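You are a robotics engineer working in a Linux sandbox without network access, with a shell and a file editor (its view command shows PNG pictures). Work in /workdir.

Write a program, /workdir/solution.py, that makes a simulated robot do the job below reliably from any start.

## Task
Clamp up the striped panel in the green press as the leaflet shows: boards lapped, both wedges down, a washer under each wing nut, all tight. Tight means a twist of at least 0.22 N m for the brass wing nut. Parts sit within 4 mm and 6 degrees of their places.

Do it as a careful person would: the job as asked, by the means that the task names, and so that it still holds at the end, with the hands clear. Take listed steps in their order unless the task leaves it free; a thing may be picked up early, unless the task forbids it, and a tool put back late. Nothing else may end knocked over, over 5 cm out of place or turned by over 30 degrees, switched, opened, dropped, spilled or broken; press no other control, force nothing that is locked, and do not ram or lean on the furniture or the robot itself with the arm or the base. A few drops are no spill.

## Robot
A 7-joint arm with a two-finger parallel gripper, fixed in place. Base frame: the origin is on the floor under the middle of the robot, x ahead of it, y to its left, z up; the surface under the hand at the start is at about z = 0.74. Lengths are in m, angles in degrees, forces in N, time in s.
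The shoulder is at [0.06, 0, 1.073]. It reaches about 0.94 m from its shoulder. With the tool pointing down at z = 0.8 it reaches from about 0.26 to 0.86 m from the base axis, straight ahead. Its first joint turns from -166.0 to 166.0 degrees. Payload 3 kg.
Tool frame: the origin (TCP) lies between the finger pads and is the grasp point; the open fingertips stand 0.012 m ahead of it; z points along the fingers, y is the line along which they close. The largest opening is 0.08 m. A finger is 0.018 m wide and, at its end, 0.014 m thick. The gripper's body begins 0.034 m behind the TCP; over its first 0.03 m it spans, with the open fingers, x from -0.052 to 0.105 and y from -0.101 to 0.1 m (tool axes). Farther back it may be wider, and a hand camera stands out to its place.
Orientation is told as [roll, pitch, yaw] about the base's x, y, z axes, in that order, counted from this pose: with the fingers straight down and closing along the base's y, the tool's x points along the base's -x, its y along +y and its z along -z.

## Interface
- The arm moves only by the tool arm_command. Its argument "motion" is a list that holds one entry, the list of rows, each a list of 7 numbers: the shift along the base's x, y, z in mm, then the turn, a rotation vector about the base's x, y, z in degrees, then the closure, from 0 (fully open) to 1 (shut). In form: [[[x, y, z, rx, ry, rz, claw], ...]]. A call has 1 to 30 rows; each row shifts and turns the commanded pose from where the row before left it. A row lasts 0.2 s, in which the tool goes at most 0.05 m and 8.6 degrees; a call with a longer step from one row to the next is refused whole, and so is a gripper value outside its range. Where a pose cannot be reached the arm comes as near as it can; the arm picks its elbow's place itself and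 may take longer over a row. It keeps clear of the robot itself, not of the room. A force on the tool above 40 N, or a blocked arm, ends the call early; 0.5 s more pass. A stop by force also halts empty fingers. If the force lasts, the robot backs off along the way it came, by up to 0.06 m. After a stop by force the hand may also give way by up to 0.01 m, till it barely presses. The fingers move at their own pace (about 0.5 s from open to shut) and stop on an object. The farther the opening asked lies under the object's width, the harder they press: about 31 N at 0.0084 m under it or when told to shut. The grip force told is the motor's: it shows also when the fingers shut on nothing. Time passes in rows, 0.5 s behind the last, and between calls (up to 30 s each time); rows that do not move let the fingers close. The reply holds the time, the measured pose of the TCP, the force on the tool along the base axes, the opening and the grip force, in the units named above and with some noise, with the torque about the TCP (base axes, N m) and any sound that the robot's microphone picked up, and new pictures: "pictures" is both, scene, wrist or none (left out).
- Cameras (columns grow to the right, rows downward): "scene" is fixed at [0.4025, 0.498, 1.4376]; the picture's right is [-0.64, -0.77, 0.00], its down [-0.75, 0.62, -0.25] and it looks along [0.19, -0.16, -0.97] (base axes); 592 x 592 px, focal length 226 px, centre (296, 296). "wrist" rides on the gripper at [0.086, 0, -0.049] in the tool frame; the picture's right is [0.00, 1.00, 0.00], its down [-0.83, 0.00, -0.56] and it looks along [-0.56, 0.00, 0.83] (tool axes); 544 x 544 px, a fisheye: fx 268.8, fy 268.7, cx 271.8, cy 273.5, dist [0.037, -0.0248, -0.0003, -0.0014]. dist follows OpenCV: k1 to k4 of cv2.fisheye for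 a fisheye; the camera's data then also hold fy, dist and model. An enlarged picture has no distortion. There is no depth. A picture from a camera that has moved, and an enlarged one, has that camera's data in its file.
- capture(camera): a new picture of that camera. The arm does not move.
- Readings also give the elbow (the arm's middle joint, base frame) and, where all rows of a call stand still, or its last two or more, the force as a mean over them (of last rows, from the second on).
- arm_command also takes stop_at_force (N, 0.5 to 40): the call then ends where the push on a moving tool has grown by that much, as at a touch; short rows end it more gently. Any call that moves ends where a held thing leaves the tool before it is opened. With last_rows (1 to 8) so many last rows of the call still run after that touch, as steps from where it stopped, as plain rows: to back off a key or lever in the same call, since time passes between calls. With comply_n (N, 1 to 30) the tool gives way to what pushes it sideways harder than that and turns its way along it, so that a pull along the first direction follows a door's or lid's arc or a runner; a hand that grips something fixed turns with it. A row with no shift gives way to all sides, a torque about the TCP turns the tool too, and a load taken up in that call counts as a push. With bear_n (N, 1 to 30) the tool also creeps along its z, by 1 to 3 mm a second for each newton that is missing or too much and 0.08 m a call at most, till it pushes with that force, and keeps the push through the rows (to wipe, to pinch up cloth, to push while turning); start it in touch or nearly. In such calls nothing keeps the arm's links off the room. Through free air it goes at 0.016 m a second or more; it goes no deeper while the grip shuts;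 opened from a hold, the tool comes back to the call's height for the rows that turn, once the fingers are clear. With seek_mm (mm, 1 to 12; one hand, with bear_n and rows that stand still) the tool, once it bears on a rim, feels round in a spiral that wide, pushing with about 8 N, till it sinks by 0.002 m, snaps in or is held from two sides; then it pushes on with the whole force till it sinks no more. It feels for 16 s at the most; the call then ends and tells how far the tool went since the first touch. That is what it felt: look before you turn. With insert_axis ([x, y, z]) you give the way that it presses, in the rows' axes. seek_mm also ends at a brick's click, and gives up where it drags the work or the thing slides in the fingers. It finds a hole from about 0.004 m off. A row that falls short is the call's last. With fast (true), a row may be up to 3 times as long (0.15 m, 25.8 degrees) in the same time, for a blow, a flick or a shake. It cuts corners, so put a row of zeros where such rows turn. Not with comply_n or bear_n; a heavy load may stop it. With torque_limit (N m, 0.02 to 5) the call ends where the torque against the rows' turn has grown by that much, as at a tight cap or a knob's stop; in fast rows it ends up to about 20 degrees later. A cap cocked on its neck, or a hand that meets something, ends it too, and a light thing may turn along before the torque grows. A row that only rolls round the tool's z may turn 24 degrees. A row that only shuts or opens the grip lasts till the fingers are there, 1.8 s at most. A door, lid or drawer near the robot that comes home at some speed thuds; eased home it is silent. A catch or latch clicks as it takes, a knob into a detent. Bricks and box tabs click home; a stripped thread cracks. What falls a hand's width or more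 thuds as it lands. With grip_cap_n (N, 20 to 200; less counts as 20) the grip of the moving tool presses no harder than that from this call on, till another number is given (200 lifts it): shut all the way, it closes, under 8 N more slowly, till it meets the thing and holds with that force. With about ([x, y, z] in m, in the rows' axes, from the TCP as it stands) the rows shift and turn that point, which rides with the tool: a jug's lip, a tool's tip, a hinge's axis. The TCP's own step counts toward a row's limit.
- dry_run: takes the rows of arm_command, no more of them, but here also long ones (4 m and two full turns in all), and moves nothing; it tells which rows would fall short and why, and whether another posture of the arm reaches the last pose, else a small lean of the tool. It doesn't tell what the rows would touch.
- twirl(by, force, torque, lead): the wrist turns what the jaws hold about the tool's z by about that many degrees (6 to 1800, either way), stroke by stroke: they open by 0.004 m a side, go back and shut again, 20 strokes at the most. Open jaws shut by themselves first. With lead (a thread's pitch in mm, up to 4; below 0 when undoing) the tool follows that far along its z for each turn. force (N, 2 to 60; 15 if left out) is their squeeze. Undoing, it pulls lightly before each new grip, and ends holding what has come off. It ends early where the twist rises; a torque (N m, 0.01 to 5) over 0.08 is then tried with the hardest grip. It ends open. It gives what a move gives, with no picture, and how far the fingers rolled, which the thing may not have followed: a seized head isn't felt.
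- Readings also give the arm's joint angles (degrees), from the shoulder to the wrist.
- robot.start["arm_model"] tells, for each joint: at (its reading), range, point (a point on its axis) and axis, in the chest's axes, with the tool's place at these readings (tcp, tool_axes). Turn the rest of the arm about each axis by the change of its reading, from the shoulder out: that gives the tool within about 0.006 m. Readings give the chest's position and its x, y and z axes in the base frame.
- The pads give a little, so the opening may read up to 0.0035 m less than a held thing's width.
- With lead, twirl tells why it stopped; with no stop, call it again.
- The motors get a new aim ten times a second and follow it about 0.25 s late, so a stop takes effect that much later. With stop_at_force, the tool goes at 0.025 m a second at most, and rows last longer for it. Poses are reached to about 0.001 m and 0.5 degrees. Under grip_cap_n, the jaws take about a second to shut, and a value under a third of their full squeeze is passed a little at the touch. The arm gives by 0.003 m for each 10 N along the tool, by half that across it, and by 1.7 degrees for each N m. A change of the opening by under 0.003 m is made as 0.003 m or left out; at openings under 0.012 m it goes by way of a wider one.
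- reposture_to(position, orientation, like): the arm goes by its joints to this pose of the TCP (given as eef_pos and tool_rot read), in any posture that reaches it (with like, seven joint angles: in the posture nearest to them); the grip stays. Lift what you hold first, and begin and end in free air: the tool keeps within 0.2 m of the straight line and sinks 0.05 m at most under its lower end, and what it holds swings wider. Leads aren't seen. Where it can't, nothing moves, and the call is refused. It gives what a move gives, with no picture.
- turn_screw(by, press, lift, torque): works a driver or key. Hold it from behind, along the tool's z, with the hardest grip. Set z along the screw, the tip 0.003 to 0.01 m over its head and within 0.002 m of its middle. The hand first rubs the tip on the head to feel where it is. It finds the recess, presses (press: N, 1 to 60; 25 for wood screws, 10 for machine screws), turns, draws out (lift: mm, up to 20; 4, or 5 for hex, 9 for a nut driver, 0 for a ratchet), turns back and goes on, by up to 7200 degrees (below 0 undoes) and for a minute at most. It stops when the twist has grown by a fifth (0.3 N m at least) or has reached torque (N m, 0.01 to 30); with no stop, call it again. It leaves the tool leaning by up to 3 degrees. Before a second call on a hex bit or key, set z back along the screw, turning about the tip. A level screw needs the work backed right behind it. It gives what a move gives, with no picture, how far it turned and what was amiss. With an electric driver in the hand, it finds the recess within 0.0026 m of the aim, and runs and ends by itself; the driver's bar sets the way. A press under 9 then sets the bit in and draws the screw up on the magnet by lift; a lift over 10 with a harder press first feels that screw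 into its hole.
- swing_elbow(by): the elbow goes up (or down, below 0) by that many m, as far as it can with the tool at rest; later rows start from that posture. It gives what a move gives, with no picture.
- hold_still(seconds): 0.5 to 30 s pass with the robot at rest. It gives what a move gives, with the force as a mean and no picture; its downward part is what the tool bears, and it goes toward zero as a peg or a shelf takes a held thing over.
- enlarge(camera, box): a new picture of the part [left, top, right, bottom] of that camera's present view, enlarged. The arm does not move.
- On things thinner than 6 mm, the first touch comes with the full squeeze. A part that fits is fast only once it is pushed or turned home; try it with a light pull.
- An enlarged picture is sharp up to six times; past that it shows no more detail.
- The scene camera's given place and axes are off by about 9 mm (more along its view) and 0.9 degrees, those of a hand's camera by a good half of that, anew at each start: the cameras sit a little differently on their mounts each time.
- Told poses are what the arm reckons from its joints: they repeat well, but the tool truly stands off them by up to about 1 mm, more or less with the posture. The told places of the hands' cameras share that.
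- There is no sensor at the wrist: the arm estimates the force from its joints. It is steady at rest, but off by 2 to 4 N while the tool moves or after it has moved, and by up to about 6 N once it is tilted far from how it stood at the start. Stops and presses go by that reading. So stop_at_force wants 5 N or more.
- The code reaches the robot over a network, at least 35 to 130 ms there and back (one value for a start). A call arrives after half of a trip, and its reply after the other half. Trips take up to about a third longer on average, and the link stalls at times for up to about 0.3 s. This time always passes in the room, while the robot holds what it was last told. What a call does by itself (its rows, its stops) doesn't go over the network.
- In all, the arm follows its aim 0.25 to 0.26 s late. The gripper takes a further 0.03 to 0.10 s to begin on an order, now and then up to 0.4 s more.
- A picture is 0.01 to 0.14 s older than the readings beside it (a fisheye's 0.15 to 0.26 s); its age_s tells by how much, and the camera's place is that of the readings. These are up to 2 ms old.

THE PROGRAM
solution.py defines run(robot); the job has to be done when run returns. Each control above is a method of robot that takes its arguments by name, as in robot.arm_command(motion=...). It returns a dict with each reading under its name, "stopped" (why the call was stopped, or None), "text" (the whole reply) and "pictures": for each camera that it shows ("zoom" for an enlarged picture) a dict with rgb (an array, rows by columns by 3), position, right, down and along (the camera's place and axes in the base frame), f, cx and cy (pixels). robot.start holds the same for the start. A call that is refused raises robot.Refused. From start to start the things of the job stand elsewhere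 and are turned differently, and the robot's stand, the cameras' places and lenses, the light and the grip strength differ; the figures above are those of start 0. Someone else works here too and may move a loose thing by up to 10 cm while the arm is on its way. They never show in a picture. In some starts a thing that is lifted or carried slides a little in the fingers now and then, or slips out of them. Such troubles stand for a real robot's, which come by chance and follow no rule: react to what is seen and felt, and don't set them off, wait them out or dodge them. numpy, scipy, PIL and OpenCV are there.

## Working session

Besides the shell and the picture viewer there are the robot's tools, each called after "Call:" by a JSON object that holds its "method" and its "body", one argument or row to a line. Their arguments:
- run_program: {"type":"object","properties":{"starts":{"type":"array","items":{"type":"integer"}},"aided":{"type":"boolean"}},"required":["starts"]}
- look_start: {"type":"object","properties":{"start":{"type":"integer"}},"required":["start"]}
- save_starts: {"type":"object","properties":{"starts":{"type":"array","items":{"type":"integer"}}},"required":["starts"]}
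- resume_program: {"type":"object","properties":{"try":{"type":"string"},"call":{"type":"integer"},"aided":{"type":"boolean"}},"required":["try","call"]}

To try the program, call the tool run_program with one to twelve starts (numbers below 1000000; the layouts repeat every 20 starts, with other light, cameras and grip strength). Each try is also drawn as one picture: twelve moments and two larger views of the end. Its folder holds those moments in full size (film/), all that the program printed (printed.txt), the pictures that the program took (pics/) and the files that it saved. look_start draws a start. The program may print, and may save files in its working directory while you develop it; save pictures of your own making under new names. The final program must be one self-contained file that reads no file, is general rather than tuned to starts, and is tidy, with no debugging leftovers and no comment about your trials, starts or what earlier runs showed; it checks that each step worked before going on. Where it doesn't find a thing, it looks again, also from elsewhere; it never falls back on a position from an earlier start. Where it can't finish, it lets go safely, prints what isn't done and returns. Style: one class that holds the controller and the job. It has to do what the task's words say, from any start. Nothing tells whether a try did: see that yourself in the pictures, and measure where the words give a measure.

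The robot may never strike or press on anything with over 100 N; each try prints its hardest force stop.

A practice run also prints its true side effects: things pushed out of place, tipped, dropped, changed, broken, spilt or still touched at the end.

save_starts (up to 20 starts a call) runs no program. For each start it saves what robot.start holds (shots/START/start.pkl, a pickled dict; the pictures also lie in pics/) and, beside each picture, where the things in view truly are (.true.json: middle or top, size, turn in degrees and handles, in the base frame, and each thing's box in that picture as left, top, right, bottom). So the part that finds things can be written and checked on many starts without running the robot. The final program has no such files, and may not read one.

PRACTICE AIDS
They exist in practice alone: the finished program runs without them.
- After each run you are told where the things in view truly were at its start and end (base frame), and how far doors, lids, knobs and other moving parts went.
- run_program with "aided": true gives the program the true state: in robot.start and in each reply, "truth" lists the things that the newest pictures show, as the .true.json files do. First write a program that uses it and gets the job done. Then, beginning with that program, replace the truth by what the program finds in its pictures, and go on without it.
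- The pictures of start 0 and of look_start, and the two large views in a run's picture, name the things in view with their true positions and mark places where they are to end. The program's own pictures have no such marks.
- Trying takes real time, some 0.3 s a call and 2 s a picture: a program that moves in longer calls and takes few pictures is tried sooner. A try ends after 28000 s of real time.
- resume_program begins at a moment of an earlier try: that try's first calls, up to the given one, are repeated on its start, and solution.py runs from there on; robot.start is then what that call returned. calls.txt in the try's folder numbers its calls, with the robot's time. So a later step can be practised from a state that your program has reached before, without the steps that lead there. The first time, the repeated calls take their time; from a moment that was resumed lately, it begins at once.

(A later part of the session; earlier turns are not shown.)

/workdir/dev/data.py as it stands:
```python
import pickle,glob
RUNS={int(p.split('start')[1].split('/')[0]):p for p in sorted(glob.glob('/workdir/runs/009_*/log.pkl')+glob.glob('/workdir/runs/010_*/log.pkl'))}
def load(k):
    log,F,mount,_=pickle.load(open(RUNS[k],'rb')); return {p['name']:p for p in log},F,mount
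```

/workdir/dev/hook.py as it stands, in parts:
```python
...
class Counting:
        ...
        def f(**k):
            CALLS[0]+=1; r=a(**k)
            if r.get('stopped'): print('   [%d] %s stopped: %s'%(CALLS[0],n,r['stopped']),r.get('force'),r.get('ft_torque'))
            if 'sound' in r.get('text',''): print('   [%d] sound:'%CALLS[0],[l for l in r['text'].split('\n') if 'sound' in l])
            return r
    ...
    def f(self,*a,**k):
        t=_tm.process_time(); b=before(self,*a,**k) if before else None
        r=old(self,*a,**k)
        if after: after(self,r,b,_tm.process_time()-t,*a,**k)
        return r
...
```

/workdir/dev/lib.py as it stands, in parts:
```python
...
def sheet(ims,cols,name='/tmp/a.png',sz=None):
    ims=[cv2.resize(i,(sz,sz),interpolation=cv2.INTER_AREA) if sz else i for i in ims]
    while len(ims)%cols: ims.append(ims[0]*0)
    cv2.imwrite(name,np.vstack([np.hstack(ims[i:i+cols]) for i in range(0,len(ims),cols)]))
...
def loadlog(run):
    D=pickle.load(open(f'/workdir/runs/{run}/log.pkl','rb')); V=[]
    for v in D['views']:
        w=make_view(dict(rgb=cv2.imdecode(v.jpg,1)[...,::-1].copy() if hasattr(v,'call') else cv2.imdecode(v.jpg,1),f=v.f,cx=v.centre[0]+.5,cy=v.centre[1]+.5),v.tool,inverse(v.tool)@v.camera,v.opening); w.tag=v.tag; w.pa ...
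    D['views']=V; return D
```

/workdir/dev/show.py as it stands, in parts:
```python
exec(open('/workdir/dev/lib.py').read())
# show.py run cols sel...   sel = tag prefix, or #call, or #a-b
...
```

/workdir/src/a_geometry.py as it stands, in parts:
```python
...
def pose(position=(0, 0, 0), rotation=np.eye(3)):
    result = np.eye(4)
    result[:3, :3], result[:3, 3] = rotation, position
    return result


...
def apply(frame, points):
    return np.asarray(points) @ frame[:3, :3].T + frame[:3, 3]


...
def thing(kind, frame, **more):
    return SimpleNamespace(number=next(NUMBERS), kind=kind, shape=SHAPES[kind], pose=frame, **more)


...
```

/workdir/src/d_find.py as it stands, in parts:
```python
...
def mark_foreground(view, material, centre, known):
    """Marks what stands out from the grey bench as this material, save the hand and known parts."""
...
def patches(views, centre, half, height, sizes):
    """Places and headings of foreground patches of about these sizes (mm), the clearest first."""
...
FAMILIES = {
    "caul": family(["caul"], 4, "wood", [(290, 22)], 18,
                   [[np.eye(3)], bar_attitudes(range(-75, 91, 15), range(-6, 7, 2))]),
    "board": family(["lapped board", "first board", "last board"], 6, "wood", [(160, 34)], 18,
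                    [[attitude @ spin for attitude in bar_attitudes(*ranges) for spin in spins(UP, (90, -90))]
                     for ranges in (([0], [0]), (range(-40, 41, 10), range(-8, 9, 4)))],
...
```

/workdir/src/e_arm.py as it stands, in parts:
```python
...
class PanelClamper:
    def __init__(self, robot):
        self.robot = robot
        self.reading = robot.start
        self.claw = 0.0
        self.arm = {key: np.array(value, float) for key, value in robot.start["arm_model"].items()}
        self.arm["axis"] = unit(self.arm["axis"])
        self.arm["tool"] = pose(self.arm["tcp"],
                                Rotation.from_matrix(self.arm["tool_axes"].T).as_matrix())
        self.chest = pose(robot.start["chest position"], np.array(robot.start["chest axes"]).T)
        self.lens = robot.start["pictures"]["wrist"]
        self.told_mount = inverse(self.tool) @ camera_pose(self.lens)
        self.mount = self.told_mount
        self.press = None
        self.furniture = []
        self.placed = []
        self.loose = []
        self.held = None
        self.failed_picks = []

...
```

View /tmp/a.png

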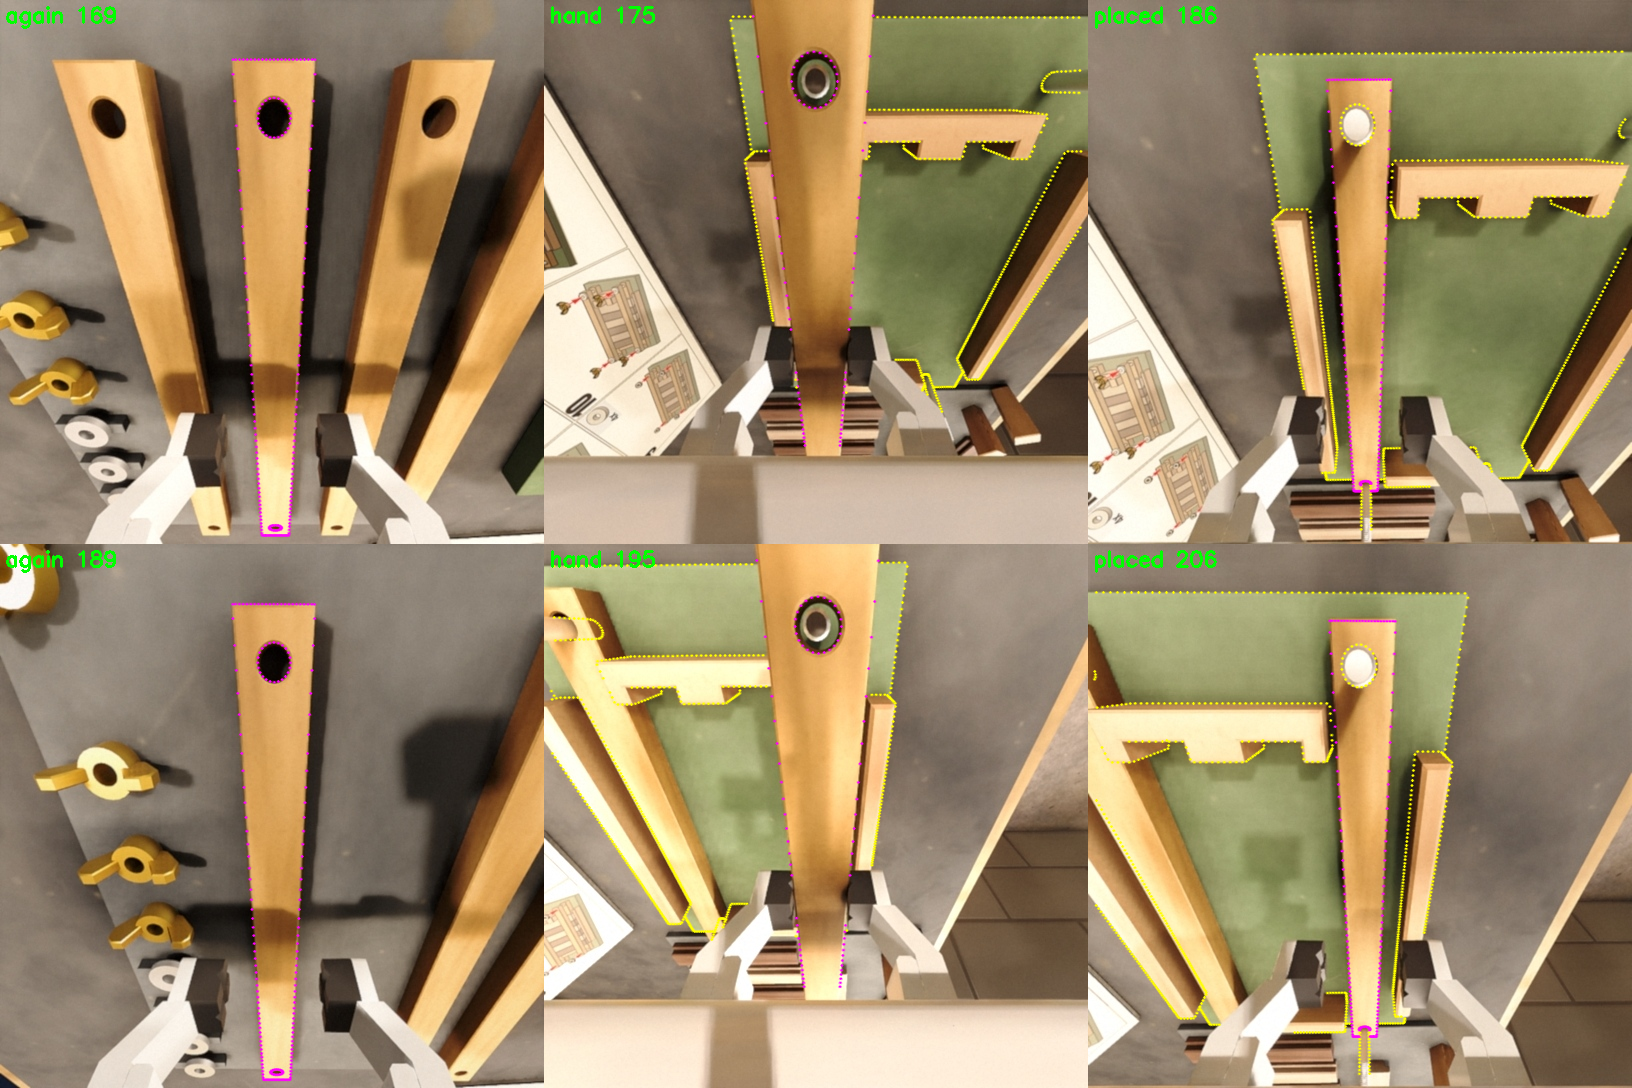

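```bash
cd /workdir; cat > /tmp/t16.py <<'E'
exec(open('/workdir/dev/lib.py').read())
D=loadlog('015_start0'); tags=sorted({v.tag for v in D['views'] if v.tag.startswith('survey')},key=lambda t:int(t[6:])); ims=[]
known=[thing('press',D['press'])]+[thing(n['kind'],n['pose']) for n in D['notes'] if n['support']>.45 and n['name']!='nut']+[thing(*f) for f in D['furniture'] if f[0]=='leaflet']
V=[v for v in D['views'] if v.tag==tags[0]]; c=apply(D['press'],(.33,-.03,-.011))
for v in V:
    mark_foreground(v,'brass',c,known); ims.append(v.rgb[...,::-1].copy())
for v in V: ims.append(cv2.cvtColor((v.foreground*255).astype(np.uint8),8))
for p in patches(V,c,.3,.755,FAMILIES['nut'].sizes): print(p.pose[:3,3]*1e3,p.score)
sheet(ims,3)
E
python3 /tmp/t16.py
```

```text
[ 525.38 -185.48  755.  ] 0.8177583
[ 811.38 -243.48  755.  ] 0.69327325
[ 805.38 -181.48  755.  ] 0.5527409
[303.38 170.52 755.  ] 0.53313744
[ 815.38 -213.48  755.  ] 0.5026997
[ 221.38 -385.48  755.  ] 0.4963213
[ 771.38 -143.48  755.  ] 0.4652871
[ 817.38 -131.48  755.  ] 0.43821627
[813.38  42.52 755.  ] 0.4342266
[ 485.38 -187.48  755.  ] 0.4217165
[ 445.38 -191.48  755.  ] 0.41185606
[ 791.38 -155.48  755.  ] 0.40812796
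```

View /tmp/a.png

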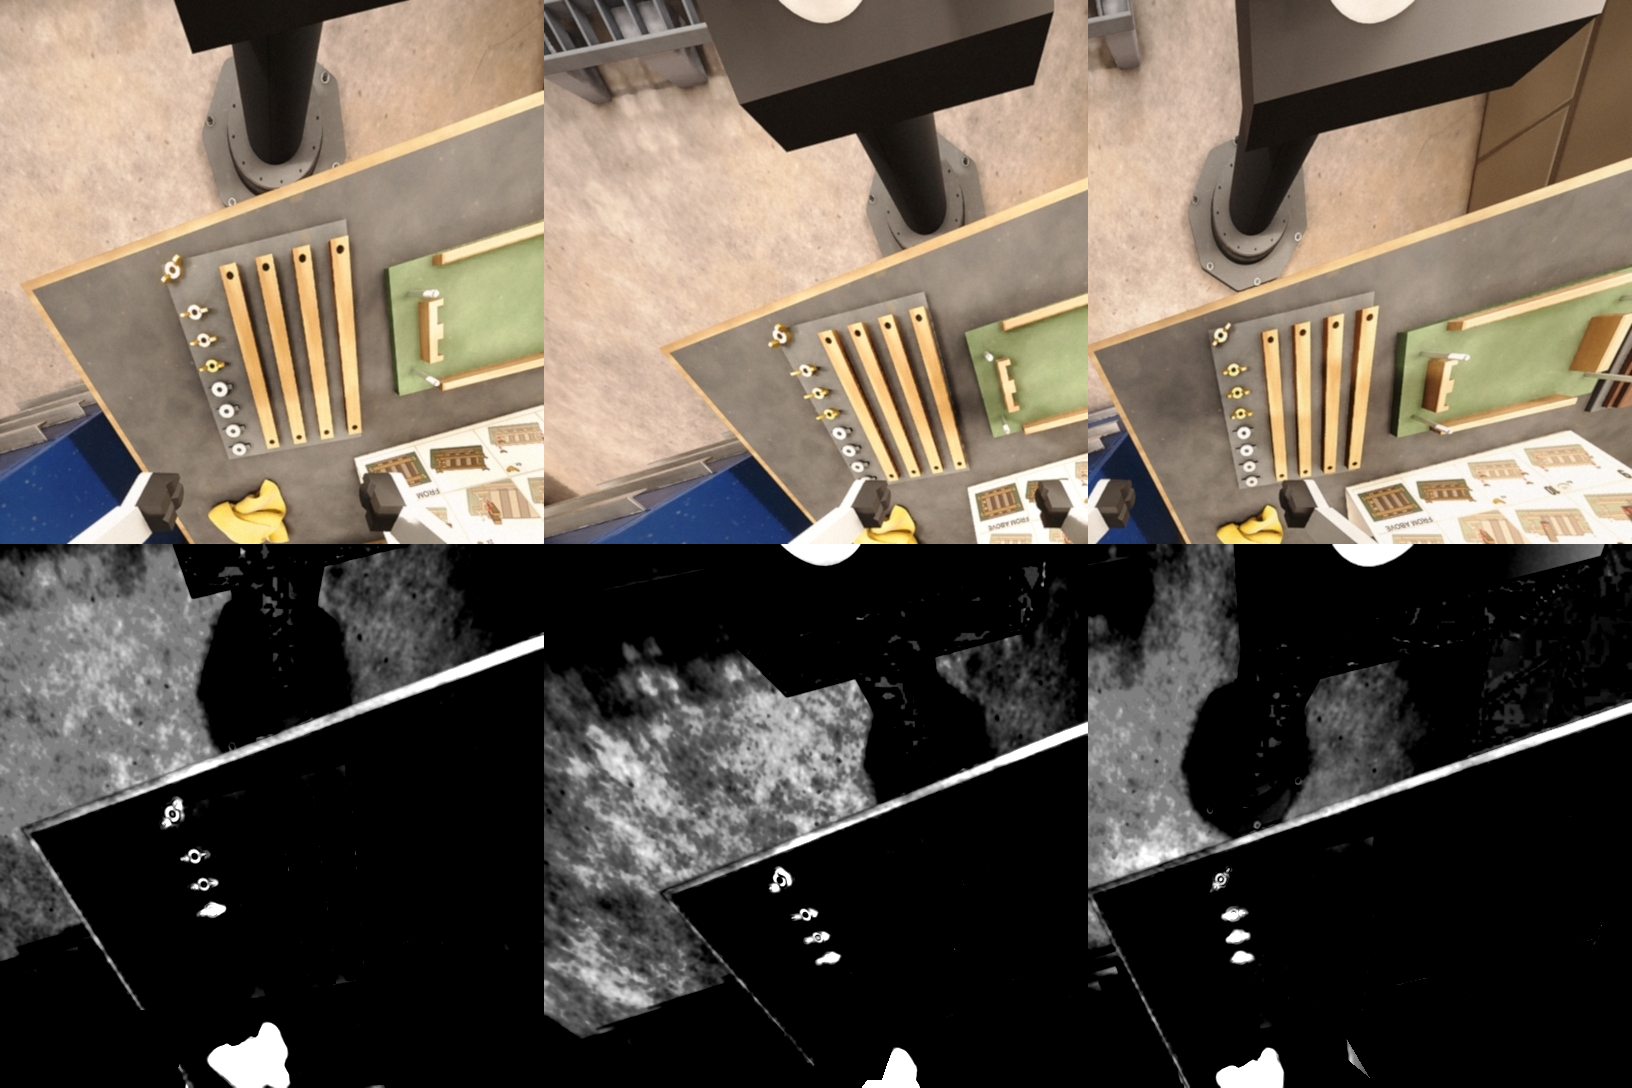

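```bash
cd /workdir && wc -l src/* dev/* && cat src/a_geometry.py
```

```text
  303 src/a_geometry.py
  227 src/b_vision.py
   86 src/c_motion.py
  259 src/d_find.py
  156 src/e_arm.py
   80 src/f_stock.py
  159 src/g_handle.py
    5 dev/build.sh
   12 dev/cal.pkl
   77 dev/collect.py
    4 dev/data.py
   72 dev/hook.py
   31 dev/lib.py
  115 dev/meas.py
   11 dev/mont.py
   16 dev/show.py
   45 dev/xlib.py
 1658 total
"""Clamps up the striped panel in the green press, in the order of the leaflet.

Every part is found by fitting its shape to pictures of the wrist camera, is looked at again in
the fingers, and is checked in its place before the next one is fetched. Lengths are in m unless
they are multiplied by MM; poses are 4 x 4 matrices in the base frame.
"""
from copy import copy
from itertools import count, product
from types import SimpleNamespace

import cv2
import numpy as np
from scipy.optimize import least_squares
from scipy.spatial import ConvexHull, cKDTree
from scipy.spatial.transform import Rotation

MM = 1e-3
UP = np.array([0.0, 0.0, 1.0])
FINGERS_DOWN = np.diag([-1.0, 1.0, -1.0])
BENCH_Z = 0.74
MAT_Z = BENCH_Z + 0.008
WASHER_BAR_Z = MAT_Z + 0.008
FULL_OPENING = 0.08
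FINGERTIP = 0.012


# ---------------------------------------------------------------- poses

def pose(position=(0, 0, 0), rotation=np.eye(3)):
    result = np.eye(4)
    result[:3, :3], result[:3, 3] = rotation, position
    return result


def turn(axis, degrees):
    return Rotation.from_rotvec(np.asarray(axis, float) * degrees, degrees=True).as_matrix()


def unit(vector):
    return vector / np.maximum(np.linalg.norm(vector, axis=-1, keepdims=True), 1e-12)


def apply(frame, points):
    return np.asarray(points) @ frame[:3, :3].T + frame[:3, 3]


def inverse(frame):
    return pose(-frame[:3, :3].T @ frame[:3, 3], frame[:3, :3].T)


def shifted(frame, shift):
    return pose(frame[:3, 3] + shift, frame[:3, :3])


def nudged(frame, step):
    """The frame moved by a shift and a rotation vector, both in its own axes."""
    return frame @ pose(step[:3], Rotation.from_rotvec(step[3:]).as_matrix())


def heading(vector):
    return np.degrees(np.arctan2(vector[1], vector[0]))


def wrapped(degrees, period=360):
    return (degrees + period / 2) % period - period / 2


def angle_between(first, second):
    return np.degrees(np.arccos(np.clip(unit(first) @ unit(second), -1, 1)))


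def rotation_between(first, second):
    return turn(unit(np.cross(first, second)), angle_between(first, second))


def tool_axes(yaw, pitch=0.0):
    """Fingers down and the camera looking along yaw; pitch above 0 lifts the camera's side."""
    return turn(UP, yaw) @ turn((0, 1, 0), pitch) @ FINGERS_DOWN


# ---------------------------------------------------------------- shapes (corners in mm)

def block(xs, ys, zs, bevel=0.0, along=2):
    """A box; the bevel runs round its section as seen along the given axis."""
    corners = []
    for signs in np.ndindex(2, 2, 2):
        corner = np.array([span[side] for span, side in zip((xs, ys, zs), signs)], float)
        for axis in {0, 1, 2} - {along}:
            corners.append(corner + np.eye(3)[axis] * bevel * (1 - 2 * signs[axis]))
    return np.unique(corners, axis=0)


def capped_block(xs, ys, height, bevel=0.8):
    """A box that stands on z = 0, with a bevel round its top."""
    inner = [(low + bevel, high - bevel) for low, high in (xs, ys)]
    return np.vstack([block(xs, ys, (0, height - bevel)), block(*inner, (height, height))])


def lathe(profile, x=0.0, y=0.0, sides=32):
    angles = np.linspace(0, 2 * np.pi, sides, endpoint=False)
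    return np.vstack([np.c_[x + r * np.cos(angles), y + r * np.sin(angles), np.full(sides, z)]
                      for r, z in profile])


def prism(profile, half_width):
    return np.array([(x, y, z) for x, z in profile for y in (-half_width, half_width)], float)


def make_shape(pieces, spacing, creased=(), holes=(), most_per_edge=200):
    """A union of convex pieces, with the edge points that a camera may see of it.

    An edge point is a row: place, direction, the normals of its two faces, and whether it
    also shows as a crease. Holes are (x, y, z, radius, side) circles on faces across z.
    """
    corners = [np.asarray(piece) * MM for piece in pieces]
    hulls = [ConvexHull(piece) for piece in corners]
    planes = [np.unique(hull.equations.round(7), axis=0) for hull in hulls]
    rows = []
    for index, (points, hull) in enumerate(zip(corners, hulls)):
        own = []
        normals = hull.equations[:, :3]
        for face, neighbours in enumerate(hull.neighbors):
            for apex, other in enumerate(neighbours):
                flatness = normals[face] @ normals[other]
                if other < face or flatness > 0.99999:
                    continue
                start, end = points[np.delete(hull.simplices[face], apex)]
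                number = min(int(np.linalg.norm(end - start) / (spacing * MM) + 0.7), most_per_edge)
                crease = index in creased and flatness < 0.6
                own += [[*(start + (end - start) * (k + 0.5) / number), *unit(end - start),
                         *normals[face], *normals[other], crease] for k in range(number)]
        own = np.array(own)
        for other, faces in enumerate(planes):
            if other != index:
                gap = (own[:, :3] @ faces[:, :3].T + faces[:, 3]).max(1)
                on_floor = (own[:, 2] < 0.1 * MM) & (corners[other][:, 2].max() < 0.1 * MM)
                own = own[(gap > 0.3 * MM) | (on_floor & (own[:, 2] > -0.1 * MM) & (index > other))]
        rows.append(own)
    for x, y, z, radius, side in holes:
        for angle in np.linspace(0, 2 * np.pi, 24, endpoint=False):
            out = np.array([np.cos(angle), np.sin(angle), 0])
            place = (np.array([x, y, z]) + radius * out) * MM
            rows.append([[*place, *np.cross(UP, out), 0, 0, side, 0, 0, side, True]])
    every = np.vstack(corners)
    edges = np.vstack(rows)
    return SimpleNamespace(corners=corners, planes=planes, edges=edges, points=every,
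                           skin=np.vstack([every, edges[:, :3]]),
                           boxes=[(piece.min(0), piece.max(0)) for piece in corners],
                           radius=np.linalg.norm(every, axis=1).max())


STUDS = np.array([(x, y, 62) for x in (132, -132) for y in (56, -56)]) * MM


def press_shape():
    """Origin in the middle of the base's top, x from the fence to the wedge block."""
    pieces = [block((-155, 155), (-95, 95), (-20, 0)),
              capped_block((-100.2, 100.2), (81, 93.2), 21.5),
              capped_block((-100.2, 100.2), (-93.2, -81), 21.5),
              capped_block((-115.4, -101.2), (-40.2, 40.2), 25.8),
              capped_block((109.5, 120.2), (-42.2, 42.2), 25.8)]
    pieces += [capped_block((102, 113), ys, 25.8)
               for ys in ((-42.2, -33.5), (-10.5, 10.5), (33.5, 42.2))]
    pieces += [lathe([(4, 0), (4, 60), (3.2, 61.8)], x, y, 24) for x, y, _ in STUDS / MM]
    return make_shape(pieces, 2.5)


def board_shape(overhang, tongue):
    """The overhang is on top toward -x, the tongue below toward +x."""
    def slab(stands_out, cut_back):
        end = 11.8 if cut_back else 18
        profile = [(-18, stands_out), (-18 + stands_out, 0), (-18, 5.8), (-16.9, 6.85),
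                   (end - 1.1, 6.85), (end, 5.8), (end, 0)]
        return prism(profile, 79.5)
    return make_shape([slab(overhang, tongue), -slab(tongue, overhang)], 0.6, creased=(0, 1),
                      most_per_edge=24)


def wedge_shape():
    """Stands along z, the narrow end down, and tapers across x."""
    def section(inset):
        half = [(10.15 - inset, -26 + inset), (12.45 - inset, 12), (12.65 - inset, 26 - inset)]
        return half + [(-x, z) for x, z in half]
    return make_shape([np.vstack([prism(section(0), 9.9), prism(section(1.1), 11)])], 1.5)


def nut_shape():
    """Origin in the middle of the hub, the wings up and along x."""
    wing = np.array([(7, -4.2), (13.6, -2.2), (19.5, 6.5), (20.1, 12.8), (17.5, 16.1), (12, 16.1),
                     (6.9, 5.5)])
    pieces = [lathe([(9.55, -5.5), (9.55, 5.5)]), prism(wing, 2.37), prism(wing * (-1, 1), 2.37)]
    return make_shape(pieces, 1.2, creased=(0,),
                      holes=[(0, 0, 5.5 * side, 4.15, side) for side in (1, -1)])


def finger_shape():
    """The finger on the +y side, its pad's face on y = 0. Its edges are those of its front."""
    shape = make_shape([block((-9, 9), (0, 14.4), (-7.5, 12)),
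                        [(x, y, z) for x in (-10, 10) for y, z in ((7, -6), (15, -6), (14, -26), (27, -26))],
                        block((-11, 11), (14, 28), (-36, -24))], 2.0)
    tip = [(8.8, y, 10.05, 0, 1, 0) for y in np.arange(1.5, 13, 0.25)]
    sides = [(8.8, y, z, 0, 0, 1) for y in (9.36, 14.35) for z in np.arange(-3, 7, 0.25)]
    shape.marks = np.array(tip + sides) * (MM, MM, MM, 1, 1, 1)
    return shape


SHAPES = {
    "finger": finger_shape(),
    "palm": make_shape([block((-30, 20), (-101, 101), (-70, -34))], 50),
    "body": make_shape([block((-32, 32), (-101, 101), (-130, -34)),
                        block((-54, -20), (-50, 50), (-130, -45)),
                        block((30, 103), (-50, 50), (-130, -52))], 6),
    "leaflet": make_shape([prism([(0, 7), (3, 5), (153, 263), (150, 265)], 210)], 6),
    "mat": make_shape([block((-125, 125), (-165, 165), (-8, 0))], 6),
    "press": press_shape(),
    "caul": make_shape([block((-144.7, 144.7), (-11, 11), (-8, 8), 0.5, along=0)], 1.0, creased=(0,),
                       holes=[(x, 0, 7.6 * side, 4.7, side) for x in (-132, 132) for side in (1, -1)],
                       most_per_edge=50),
    "first board": board_shape(overhang=False, tongue=True),
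    "lapped board": board_shape(overhang=True, tongue=True),
    "last board": board_shape(overhang=True, tongue=False),
    "wedge": wedge_shape(),
    "washer": make_shape([lathe([(12, -2), (12, 2)], sides=48)], 1.2, creased=(0,),
                         holes=[(0, 0, 2 * side, 4.35, side) for side in (1, -1)]),
    "nut": nut_shape(),
}

NUMBERS = count()


def thing(kind, frame, **more):
    return SimpleNamespace(number=next(NUMBERS), kind=kind, shape=SHAPES[kind], pose=frame, **more)


def gap_between(first, second, most=0.02):
    """About how far two parts are apart, up to a most; below 0 where they overlap."""
    if np.linalg.norm(first.pose[:3, 3] - second.pose[:3, 3]) > first.shape.radius + second.shape.radius + most:
        return most
    for one, other in ((first, second), (second, first)):
        points = apply(inverse(other.pose) @ one.pose, one.shape.skin)
        least, greatest = points.min(0), points.max(0)
        for faces, (low, high) in zip(other.shape.planes, other.shape.boxes):
            if (least < high + most).all() and (greatest > low - most).all():
                beyond = np.maximum(low - points, points - high)
                near = beyond.max(1) < most
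                if near.any():
                    outside = np.linalg.norm(np.maximum(beyond[near], 0), axis=1)
                    inside = (points[near] @ faces[:, :3].T + faces[:, 3]).max(1)
                    most = min(most, np.where(outside > 0, np.maximum(inside, outside), inside).min())
                    if most <= 0:
                        return most
    return most


def lowest(part):
    return apply(part.pose, part.shape.points)[:, 2].min()


def height_under(position, parts):
    """The height of the highest surface of the bench or of these parts at a position."""
    height = BENCH_Z
    for part in parts:
        start = apply(inverse(part.pose), (*position[:2], 0))
        for faces in part.shape.planes:
            rise, room = faces[:, :3] @ part.pose[2, :3], -faces[:, 3] - faces[:, :3] @ start
            top = (room[rise > 0.01] / rise[rise > 0.01]).min()
            if (rise * top < room + 0.1 * MM).all():
                height = max(height, top)
    return height


# ---------------------------------------------------------------- the arm

def arm_frames(model, joints):
    """The joints' points and axes, and the tool's pose, in the chest's axes."""
    frame, points, axes = np.eye(4), [], []
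    for point, axis, change in zip(model["point"], model["axis"], joints - model["at"]):
        points.append(apply(frame, point))
        axes.append(frame[:3, :3] @ axis)
        rotation = cv2.Rodrigues(axis * np.radians(change))[0]
        frame = frame @ pose(point - rotation @ point, rotation)
    return np.array(points), np.array(axes), frame @ model["tool"]


def solve_joints(model, target):
    """The elbow-up joint angles that give a tool pose in the chest's axes, or None."""
    low, high = model["range"].T
    azimuth = heading(target[:3, 3] - model["point"][0])
    upright = rotation_between(target[:3, 2], -UP) @ target[:3, :3]
    roll = wrapped(azimuth - heading(-upright[:, 0]) - (low[6] + high[6]) / 2) + (low[6] + high[6]) / 2
    joints = np.array([azimuth, 15, 0, 115, 0, 50, roll], float)
    ease = np.array([1, 1, 0.15, 1, 1, 1, 1])
    for _ in range(40):
        points, axes, tool = arm_frames(model, joints)
        spin = cv2.Rodrigues(target[:3, :3] @ tool[:3, :3].T)[0].ravel()
        error = np.r_[target[:3, 3] - tool[:3, 3], 0.3 * spin]
        if np.linalg.norm(error) < 0.3 * MM:
            return joints
        jacobian = np.c_[np.cross(axes, tool[:3, 3] - points), 0.3 * axes].T * ease
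        step = np.degrees(ease * (jacobian.T @ np.linalg.solve(
            jacobian @ jacobian.T + 1e-4 * np.eye(6), error)))
        joints = np.clip(joints + step * min(1, 25 / np.abs(step).max()), low + 3, high - 3)
    return None
```

```bash
cd /workdir && cat src/b_vision.py
```

```text
# ---------------------------------------------------------------- pictures

COLOUR_AXES = np.array([[0.233, 1.5, -1.25], [0.233, 0, 2.5], [0.233, -1.5, -1.25]], np.float32)


def camera_pose(picture):
    axes = np.array([picture["right"], picture["down"], picture["along"]]).T
    return pose(picture["position"], Rotation.from_matrix(axes).as_matrix())


def picture_pixels(picture, local):
    """Where points given in a camera's own axes show in its picture, fisheye or not."""
    off_axis = np.maximum(np.linalg.norm(local[..., :2], axis=-1, keepdims=True), 1e-9)
    angle = np.arctan2(off_axis, local[..., 2:])
    if "dist" in picture:
        radius = angle * np.polyval([*picture["dist"][::-1], 1], angle ** 2)
    else:
        radius = np.tan(np.minimum(angle, 1.5))
    return local[..., :2] / off_axis * radius * picture["f"] + (picture["cx"], picture["cy"])


def make_view(picture, tool, mount, opening):
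    """An enlarged picture of the wrist camera, with the hand's state when it was taken."""
    soft = np.sqrt(cv2.GaussianBlur(picture["rgb"].astype(np.float32), (0, 0), 0.7) + 4)
    return SimpleNamespace(rgb=picture["rgb"], colours=soft @ COLOUR_AXES, f=picture["f"],
                           centre=np.array([picture["cx"], picture["cy"]]) - 0.5,
                           foreground=np.zeros(soft.shape[:2], np.float32),
                           tool=tool, camera=tool @ mount, opening=opening)


def pixels(view, local):
    return local[..., :2] / np.maximum(local[..., 2:], MM) * view.f + view.centre


def project(view, points):
    return pixels(view, apply(inverse(view.camera), points))


def sample(image, where, outside=None):
    where = where.astype(np.float32)
    border = cv2.BORDER_REPLICATE if outside is None else cv2.BORDER_CONSTANT
    return cv2.remap(image, where[..., 0], where[..., 1], cv2.INTER_LINEAR, borderMode=border,
                     borderValue=(outside or 0,) * 4)


def hand_parts(tool, opening, behind="palm"):
    """The fingers, and behind them the palm as the camera sees it or the hand's whole body."""
    fingers = [thing("finger", tool @ pose((0, side * opening / 2, 0), np.diag([1, side, 1])))
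               for side in (1, -1)]
    return fingers + [thing(behind, tool)]


def hidden(points, eye, part, margin):
    """Which points lie behind a part, grown by the margin, as seen from the eye."""
    back = inverse(part.pose)
    points, eye = apply(back, points), apply(back, eye)
    result = np.zeros(len(points), bool)
    for faces in part.shape.planes:
        start = points @ faces[:, :3].T + faces[:, 3] - margin
        end = faces[:, :3] @ eye + faces[:, 3] - margin
        crossing = start / np.where(start == end, 1e-12, start - end)
        enters = np.where(end < start, crossing, 0).max(1)
        leaves = np.where(end >= start, crossing, 1).min(1)
        result |= np.maximum(enters, 0) < np.minimum(leaves, 1)
    return result


def in_picture(part, edges, view):
    where = project(view, apply(part.pose, edges[:, :3]))
    return edges[((where > 6) & (where < len(view.rgb) - 7)).all(1)]


def outline_edges(part, view):
    """The rows of a part's edges that are outlines or creases from where the camera is."""
    edges = part.shape.edges
    to_eye = apply(inverse(part.pose), view.camera[:3, 3]) - edges[:, :3]
    first, second = ((edges[:, k:k + 3] * to_eye).sum(1) > 0 for k in (6, 9))
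    return edges[(first != second) | (first & (edges[:, 12] > 0))]


def visible_edges(part, view, others=()):
    """The outlines and creases that neither the part itself, the hand nor the others hide."""
    edges = in_picture(part, outline_edges(part, view), view)
    for other in [part, *hand_parts(view.tool, view.opening), *others]:
        margin = -0.5 * MM if other is part else 0.3 * MM
        edges = edges[~hidden(apply(part.pose, edges[:, :3]), view.camera[:3, 3], other, margin)]
    return edges


def silhouette(view, parts):
    mask = np.zeros(view.rgb.shape[:2], np.uint8)
    for part in parts:
        for corners in part.shape.corners:
            where = np.clip(project(view, apply(part.pose, corners)), -9000, 9000)
            cv2.fillConvexPoly(mask, cv2.convexHull(where.round().astype(np.int32)), 1)
    return mask


def find_edges(view, where, normals, reach):
    """For each pixel, the offset along its normal to the likeliest edge, and that edge's strength."""
    offsets = np.linspace(-reach - 1, reach + 1, int(4 * min(reach, 8)) + 5)
    lines = where[:, None] + normals[:, None] * offsets[:, None]
    across = normals[:, None, ::-1] * (1.5, -1.5)
    profile = sum(sample(view.colours, lines + k * across) for k in (-1, 0, 1)) / 3
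    slope = np.linalg.norm(profile[:, 2:] - profile[:, :-2], axis=2)
    left, middle, right, offsets = slope[:, :-2], slope[:, 1:-1], slope[:, 2:], offsets[2:-2]
    merit = np.where((middle >= left) & (middle >= right), middle, 0)
    merit = np.sqrt(merit) * np.exp(-0.6 * (offsets / reach) ** 2)
    best = np.arange(len(where)), merit.argmax(1)
    bend = np.minimum(left[best] - 2 * middle[best] + right[best], -1e-6)
    fine = np.clip((left[best] - right[best]) / bend / 2, -1, 1) * (offsets[1] - offsets[0])
    return offsets[best[1]] + fine, np.where(merit[best] > 0, middle[best], 0)


def edge_equations(part, view, edges, reach):
    """Pixel offsets of a part's edges, their weights, and their slopes by part and camera pose."""
    relative = inverse(view.camera) @ part.pose
    local = apply(relative, edges[:, :3])
    where = pixels(view, local)
    along = unit(pixels(view, apply(relative, edges[:, :3] + edges[:, 3:6] * MM)) - where)
    normals = along[:, ::-1] * (-1, 1)
    offsets, strength = find_edges(view, where, normals, reach)
    slope = np.c_[normals, -(normals * local[:, :2]).sum(1) / local[:, 2]] * view.f / local[:, 2:]
    own = slope @ relative[:3, :3]
    return (offsets, np.clip(strength / 0.6 - 0.3, 0, 1), np.c_[own, np.cross(edges[:, :3], own)],
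            -np.c_[slope, np.cross(local, slope)])


def spread(millimetres, degrees):
    return np.r_[np.broadcast_to(millimetres, 3) * MM, np.radians(np.broadcast_to(degrees, 3))]


ARM_PLAY = spread(0.35, 0.1)
EXACT = np.full(6, 1e-7)


def fit(part, views, others=(), reach=6, doubt=spread(10, 20), play=ARM_PLAY, mount_doubt=EXACT,
        with_fingers=False, axes=np.eye(3)):
    """Moves a part's pose till its edges lie on those of the views.

    The edges are sought within reach (mm) at first. Doubt is how far the pose may be off in the
    given axes, play how far each view's pose and mount_doubt how far the camera's mount. Sets
    part.support, the share of its edges that were found, and returns the mount's correction.
    """
    limits = np.r_[doubt, mount_doubt, np.tile(play, len(views))]
    state, part.support = np.zeros(len(limits)), 0.0
    for share in (1, 0.7, 0.45, 0.25, 0.12, 0, 0):
        equations, found = [], []
        to_own = np.kron(np.eye(2), part.pose[:3, :3].T @ axes)
        for index, told in enumerate(views):
            own = slice(12 + 6 * index, 18 + 6 * index)
            for target in [part, *hand_parts(told.tool, told.opening)[:2 * with_fingers]]:
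                distance = max(np.linalg.norm(told.camera[:3, 3] - target.pose[:3, 3]), 0.08)
                width = np.clip(share * reach * MM * told.f / distance, 2, 40)
                view = copy(told)
                view.camera = nudged(told.camera, state[6:12] + state[own] * (target is part))
                edges = (visible_edges(part, view, others) if target is part
                         else in_picture(target, target.shape.marks, view))
                if len(edges) == 0:
                    continue
                offsets, weights, by_part, by_camera = edge_equations(target, view, edges, width)
                rows = np.zeros((len(edges), len(state)))
                rows[:, 6:12] = by_camera
                if target is part:
                    rows[:, :6], rows[:, own] = by_part @ to_own, by_camera
                    found.append(weights * np.exp(-(offsets / max(1, 0.3 * MM * view.f / distance)) ** 2))
                equations.append((rows, offsets, weights, np.full(len(edges), max(0.5, width / 4))))
        if not found:
            return np.zeros(6)
        rows, offsets, weights, widths = map(np.concatenate, zip(*equations))
        step = np.zeros(len(state))
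        for _ in range(4):
            weighted = rows.T * weights / (widths ** 2 + (offsets - rows @ step) ** 2) / 10
            step = np.linalg.solve(weighted @ rows + np.diag(limits ** -2.0),
                                   weighted @ offsets - state / limits ** 2)
        state += step
        part.pose = nudged(part.pose, to_own @ step[:6])
    part.support = np.concatenate(found).mean()
    return state[6:12]


def edge_field(view, blur):
    """Per pixel, the doubled direction of its edge, and the outward slope of the foreground."""
    across, down = (cv2.Sobel(view.colours, -1, *order) / 8 for order in ((1, 0), (0, 1)))
    power = (across ** 2 + down ** 2).sum(2)
    channels = [(across ** 2 - down ** 2).sum(2) / (power + 0.1) / 3,
                2 * (across * down).sum(2) / (power + 0.1) / 3]
    channels += [-cv2.Sobel(view.foreground, -1, *order) / 8 for order in ((1, 0), (0, 1))]
    return cv2.GaussianBlur(np.dstack(channels), (0, 0), blur)


def search(guesses, views, shifts, step, others=None):
    """Shifts each guess to where its outline best meets the views' edges; best guesses first.

    The shifts lie about step (mm) apart. What hides the edges is only heeded if others is given.
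    """
    scales = [view.f / np.linalg.norm(view.camera[:3, 3] - guesses[0].pose[:3, 3]) for view in views]
    fields = [edge_field(view, max(1.0, 0.6 * step * MM * scale)) for view, scale in zip(views, scales)]
    for guess in guesses:
        scores = np.zeros(len(shifts))
        for view, field in zip(views, fields):
            edges = outline_edges(guess, view) if others is None else visible_edges(guess, view, others)
            thinning = 1 + len(edges) // 120
            edges = edges[::thinning]
            if len(edges) == 0:
                continue
            relative = inverse(view.camera) @ guess.pose
            local = apply(relative, edges[:, :3])
            along, outward = (pixels(view, apply(relative, edges[:, :3] + way * MM)) - pixels(view, local)
                              for way in (edges[:, 3:6], edges[:, 6:9] + edges[:, 9:12]))
            nx, ny = (unit(along)[:, ::-1] * (-1, 1)).T
            side = np.sign(nx * outward[:, 0] + ny * outward[:, 1]) * (edges[:, 12] == 0)
            wanted = np.c_[nx * nx - ny * ny, 2 * nx * ny, nx * side, ny * side]
            wanted *= np.linalg.norm(along, axis=1, keepdims=True) * thinning
            where = pixels(view, (shifts @ view.camera[:3, :3])[:, None].astype(np.float32)
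                           + local.astype(np.float32))
            scores += sample(field, where, 0).reshape(len(shifts), -1) @ wanted.ravel()
        guess.pose, guess.score = shifted(guess.pose, shifts[scores.argmax()]), scores.max()
    return sorted(guesses, key=lambda guess: -guess.score)


def lattice(reaches, step):
    """Shifts on a grid of step mm, out to the reaches (mm) along x, y and z."""
    ticks = [np.arange(-(reach // step), reach // step + 1) * step for reach in reaches]
    return np.stack(np.meshgrid(*ticks), -1).reshape(-1, 3) * MM
```

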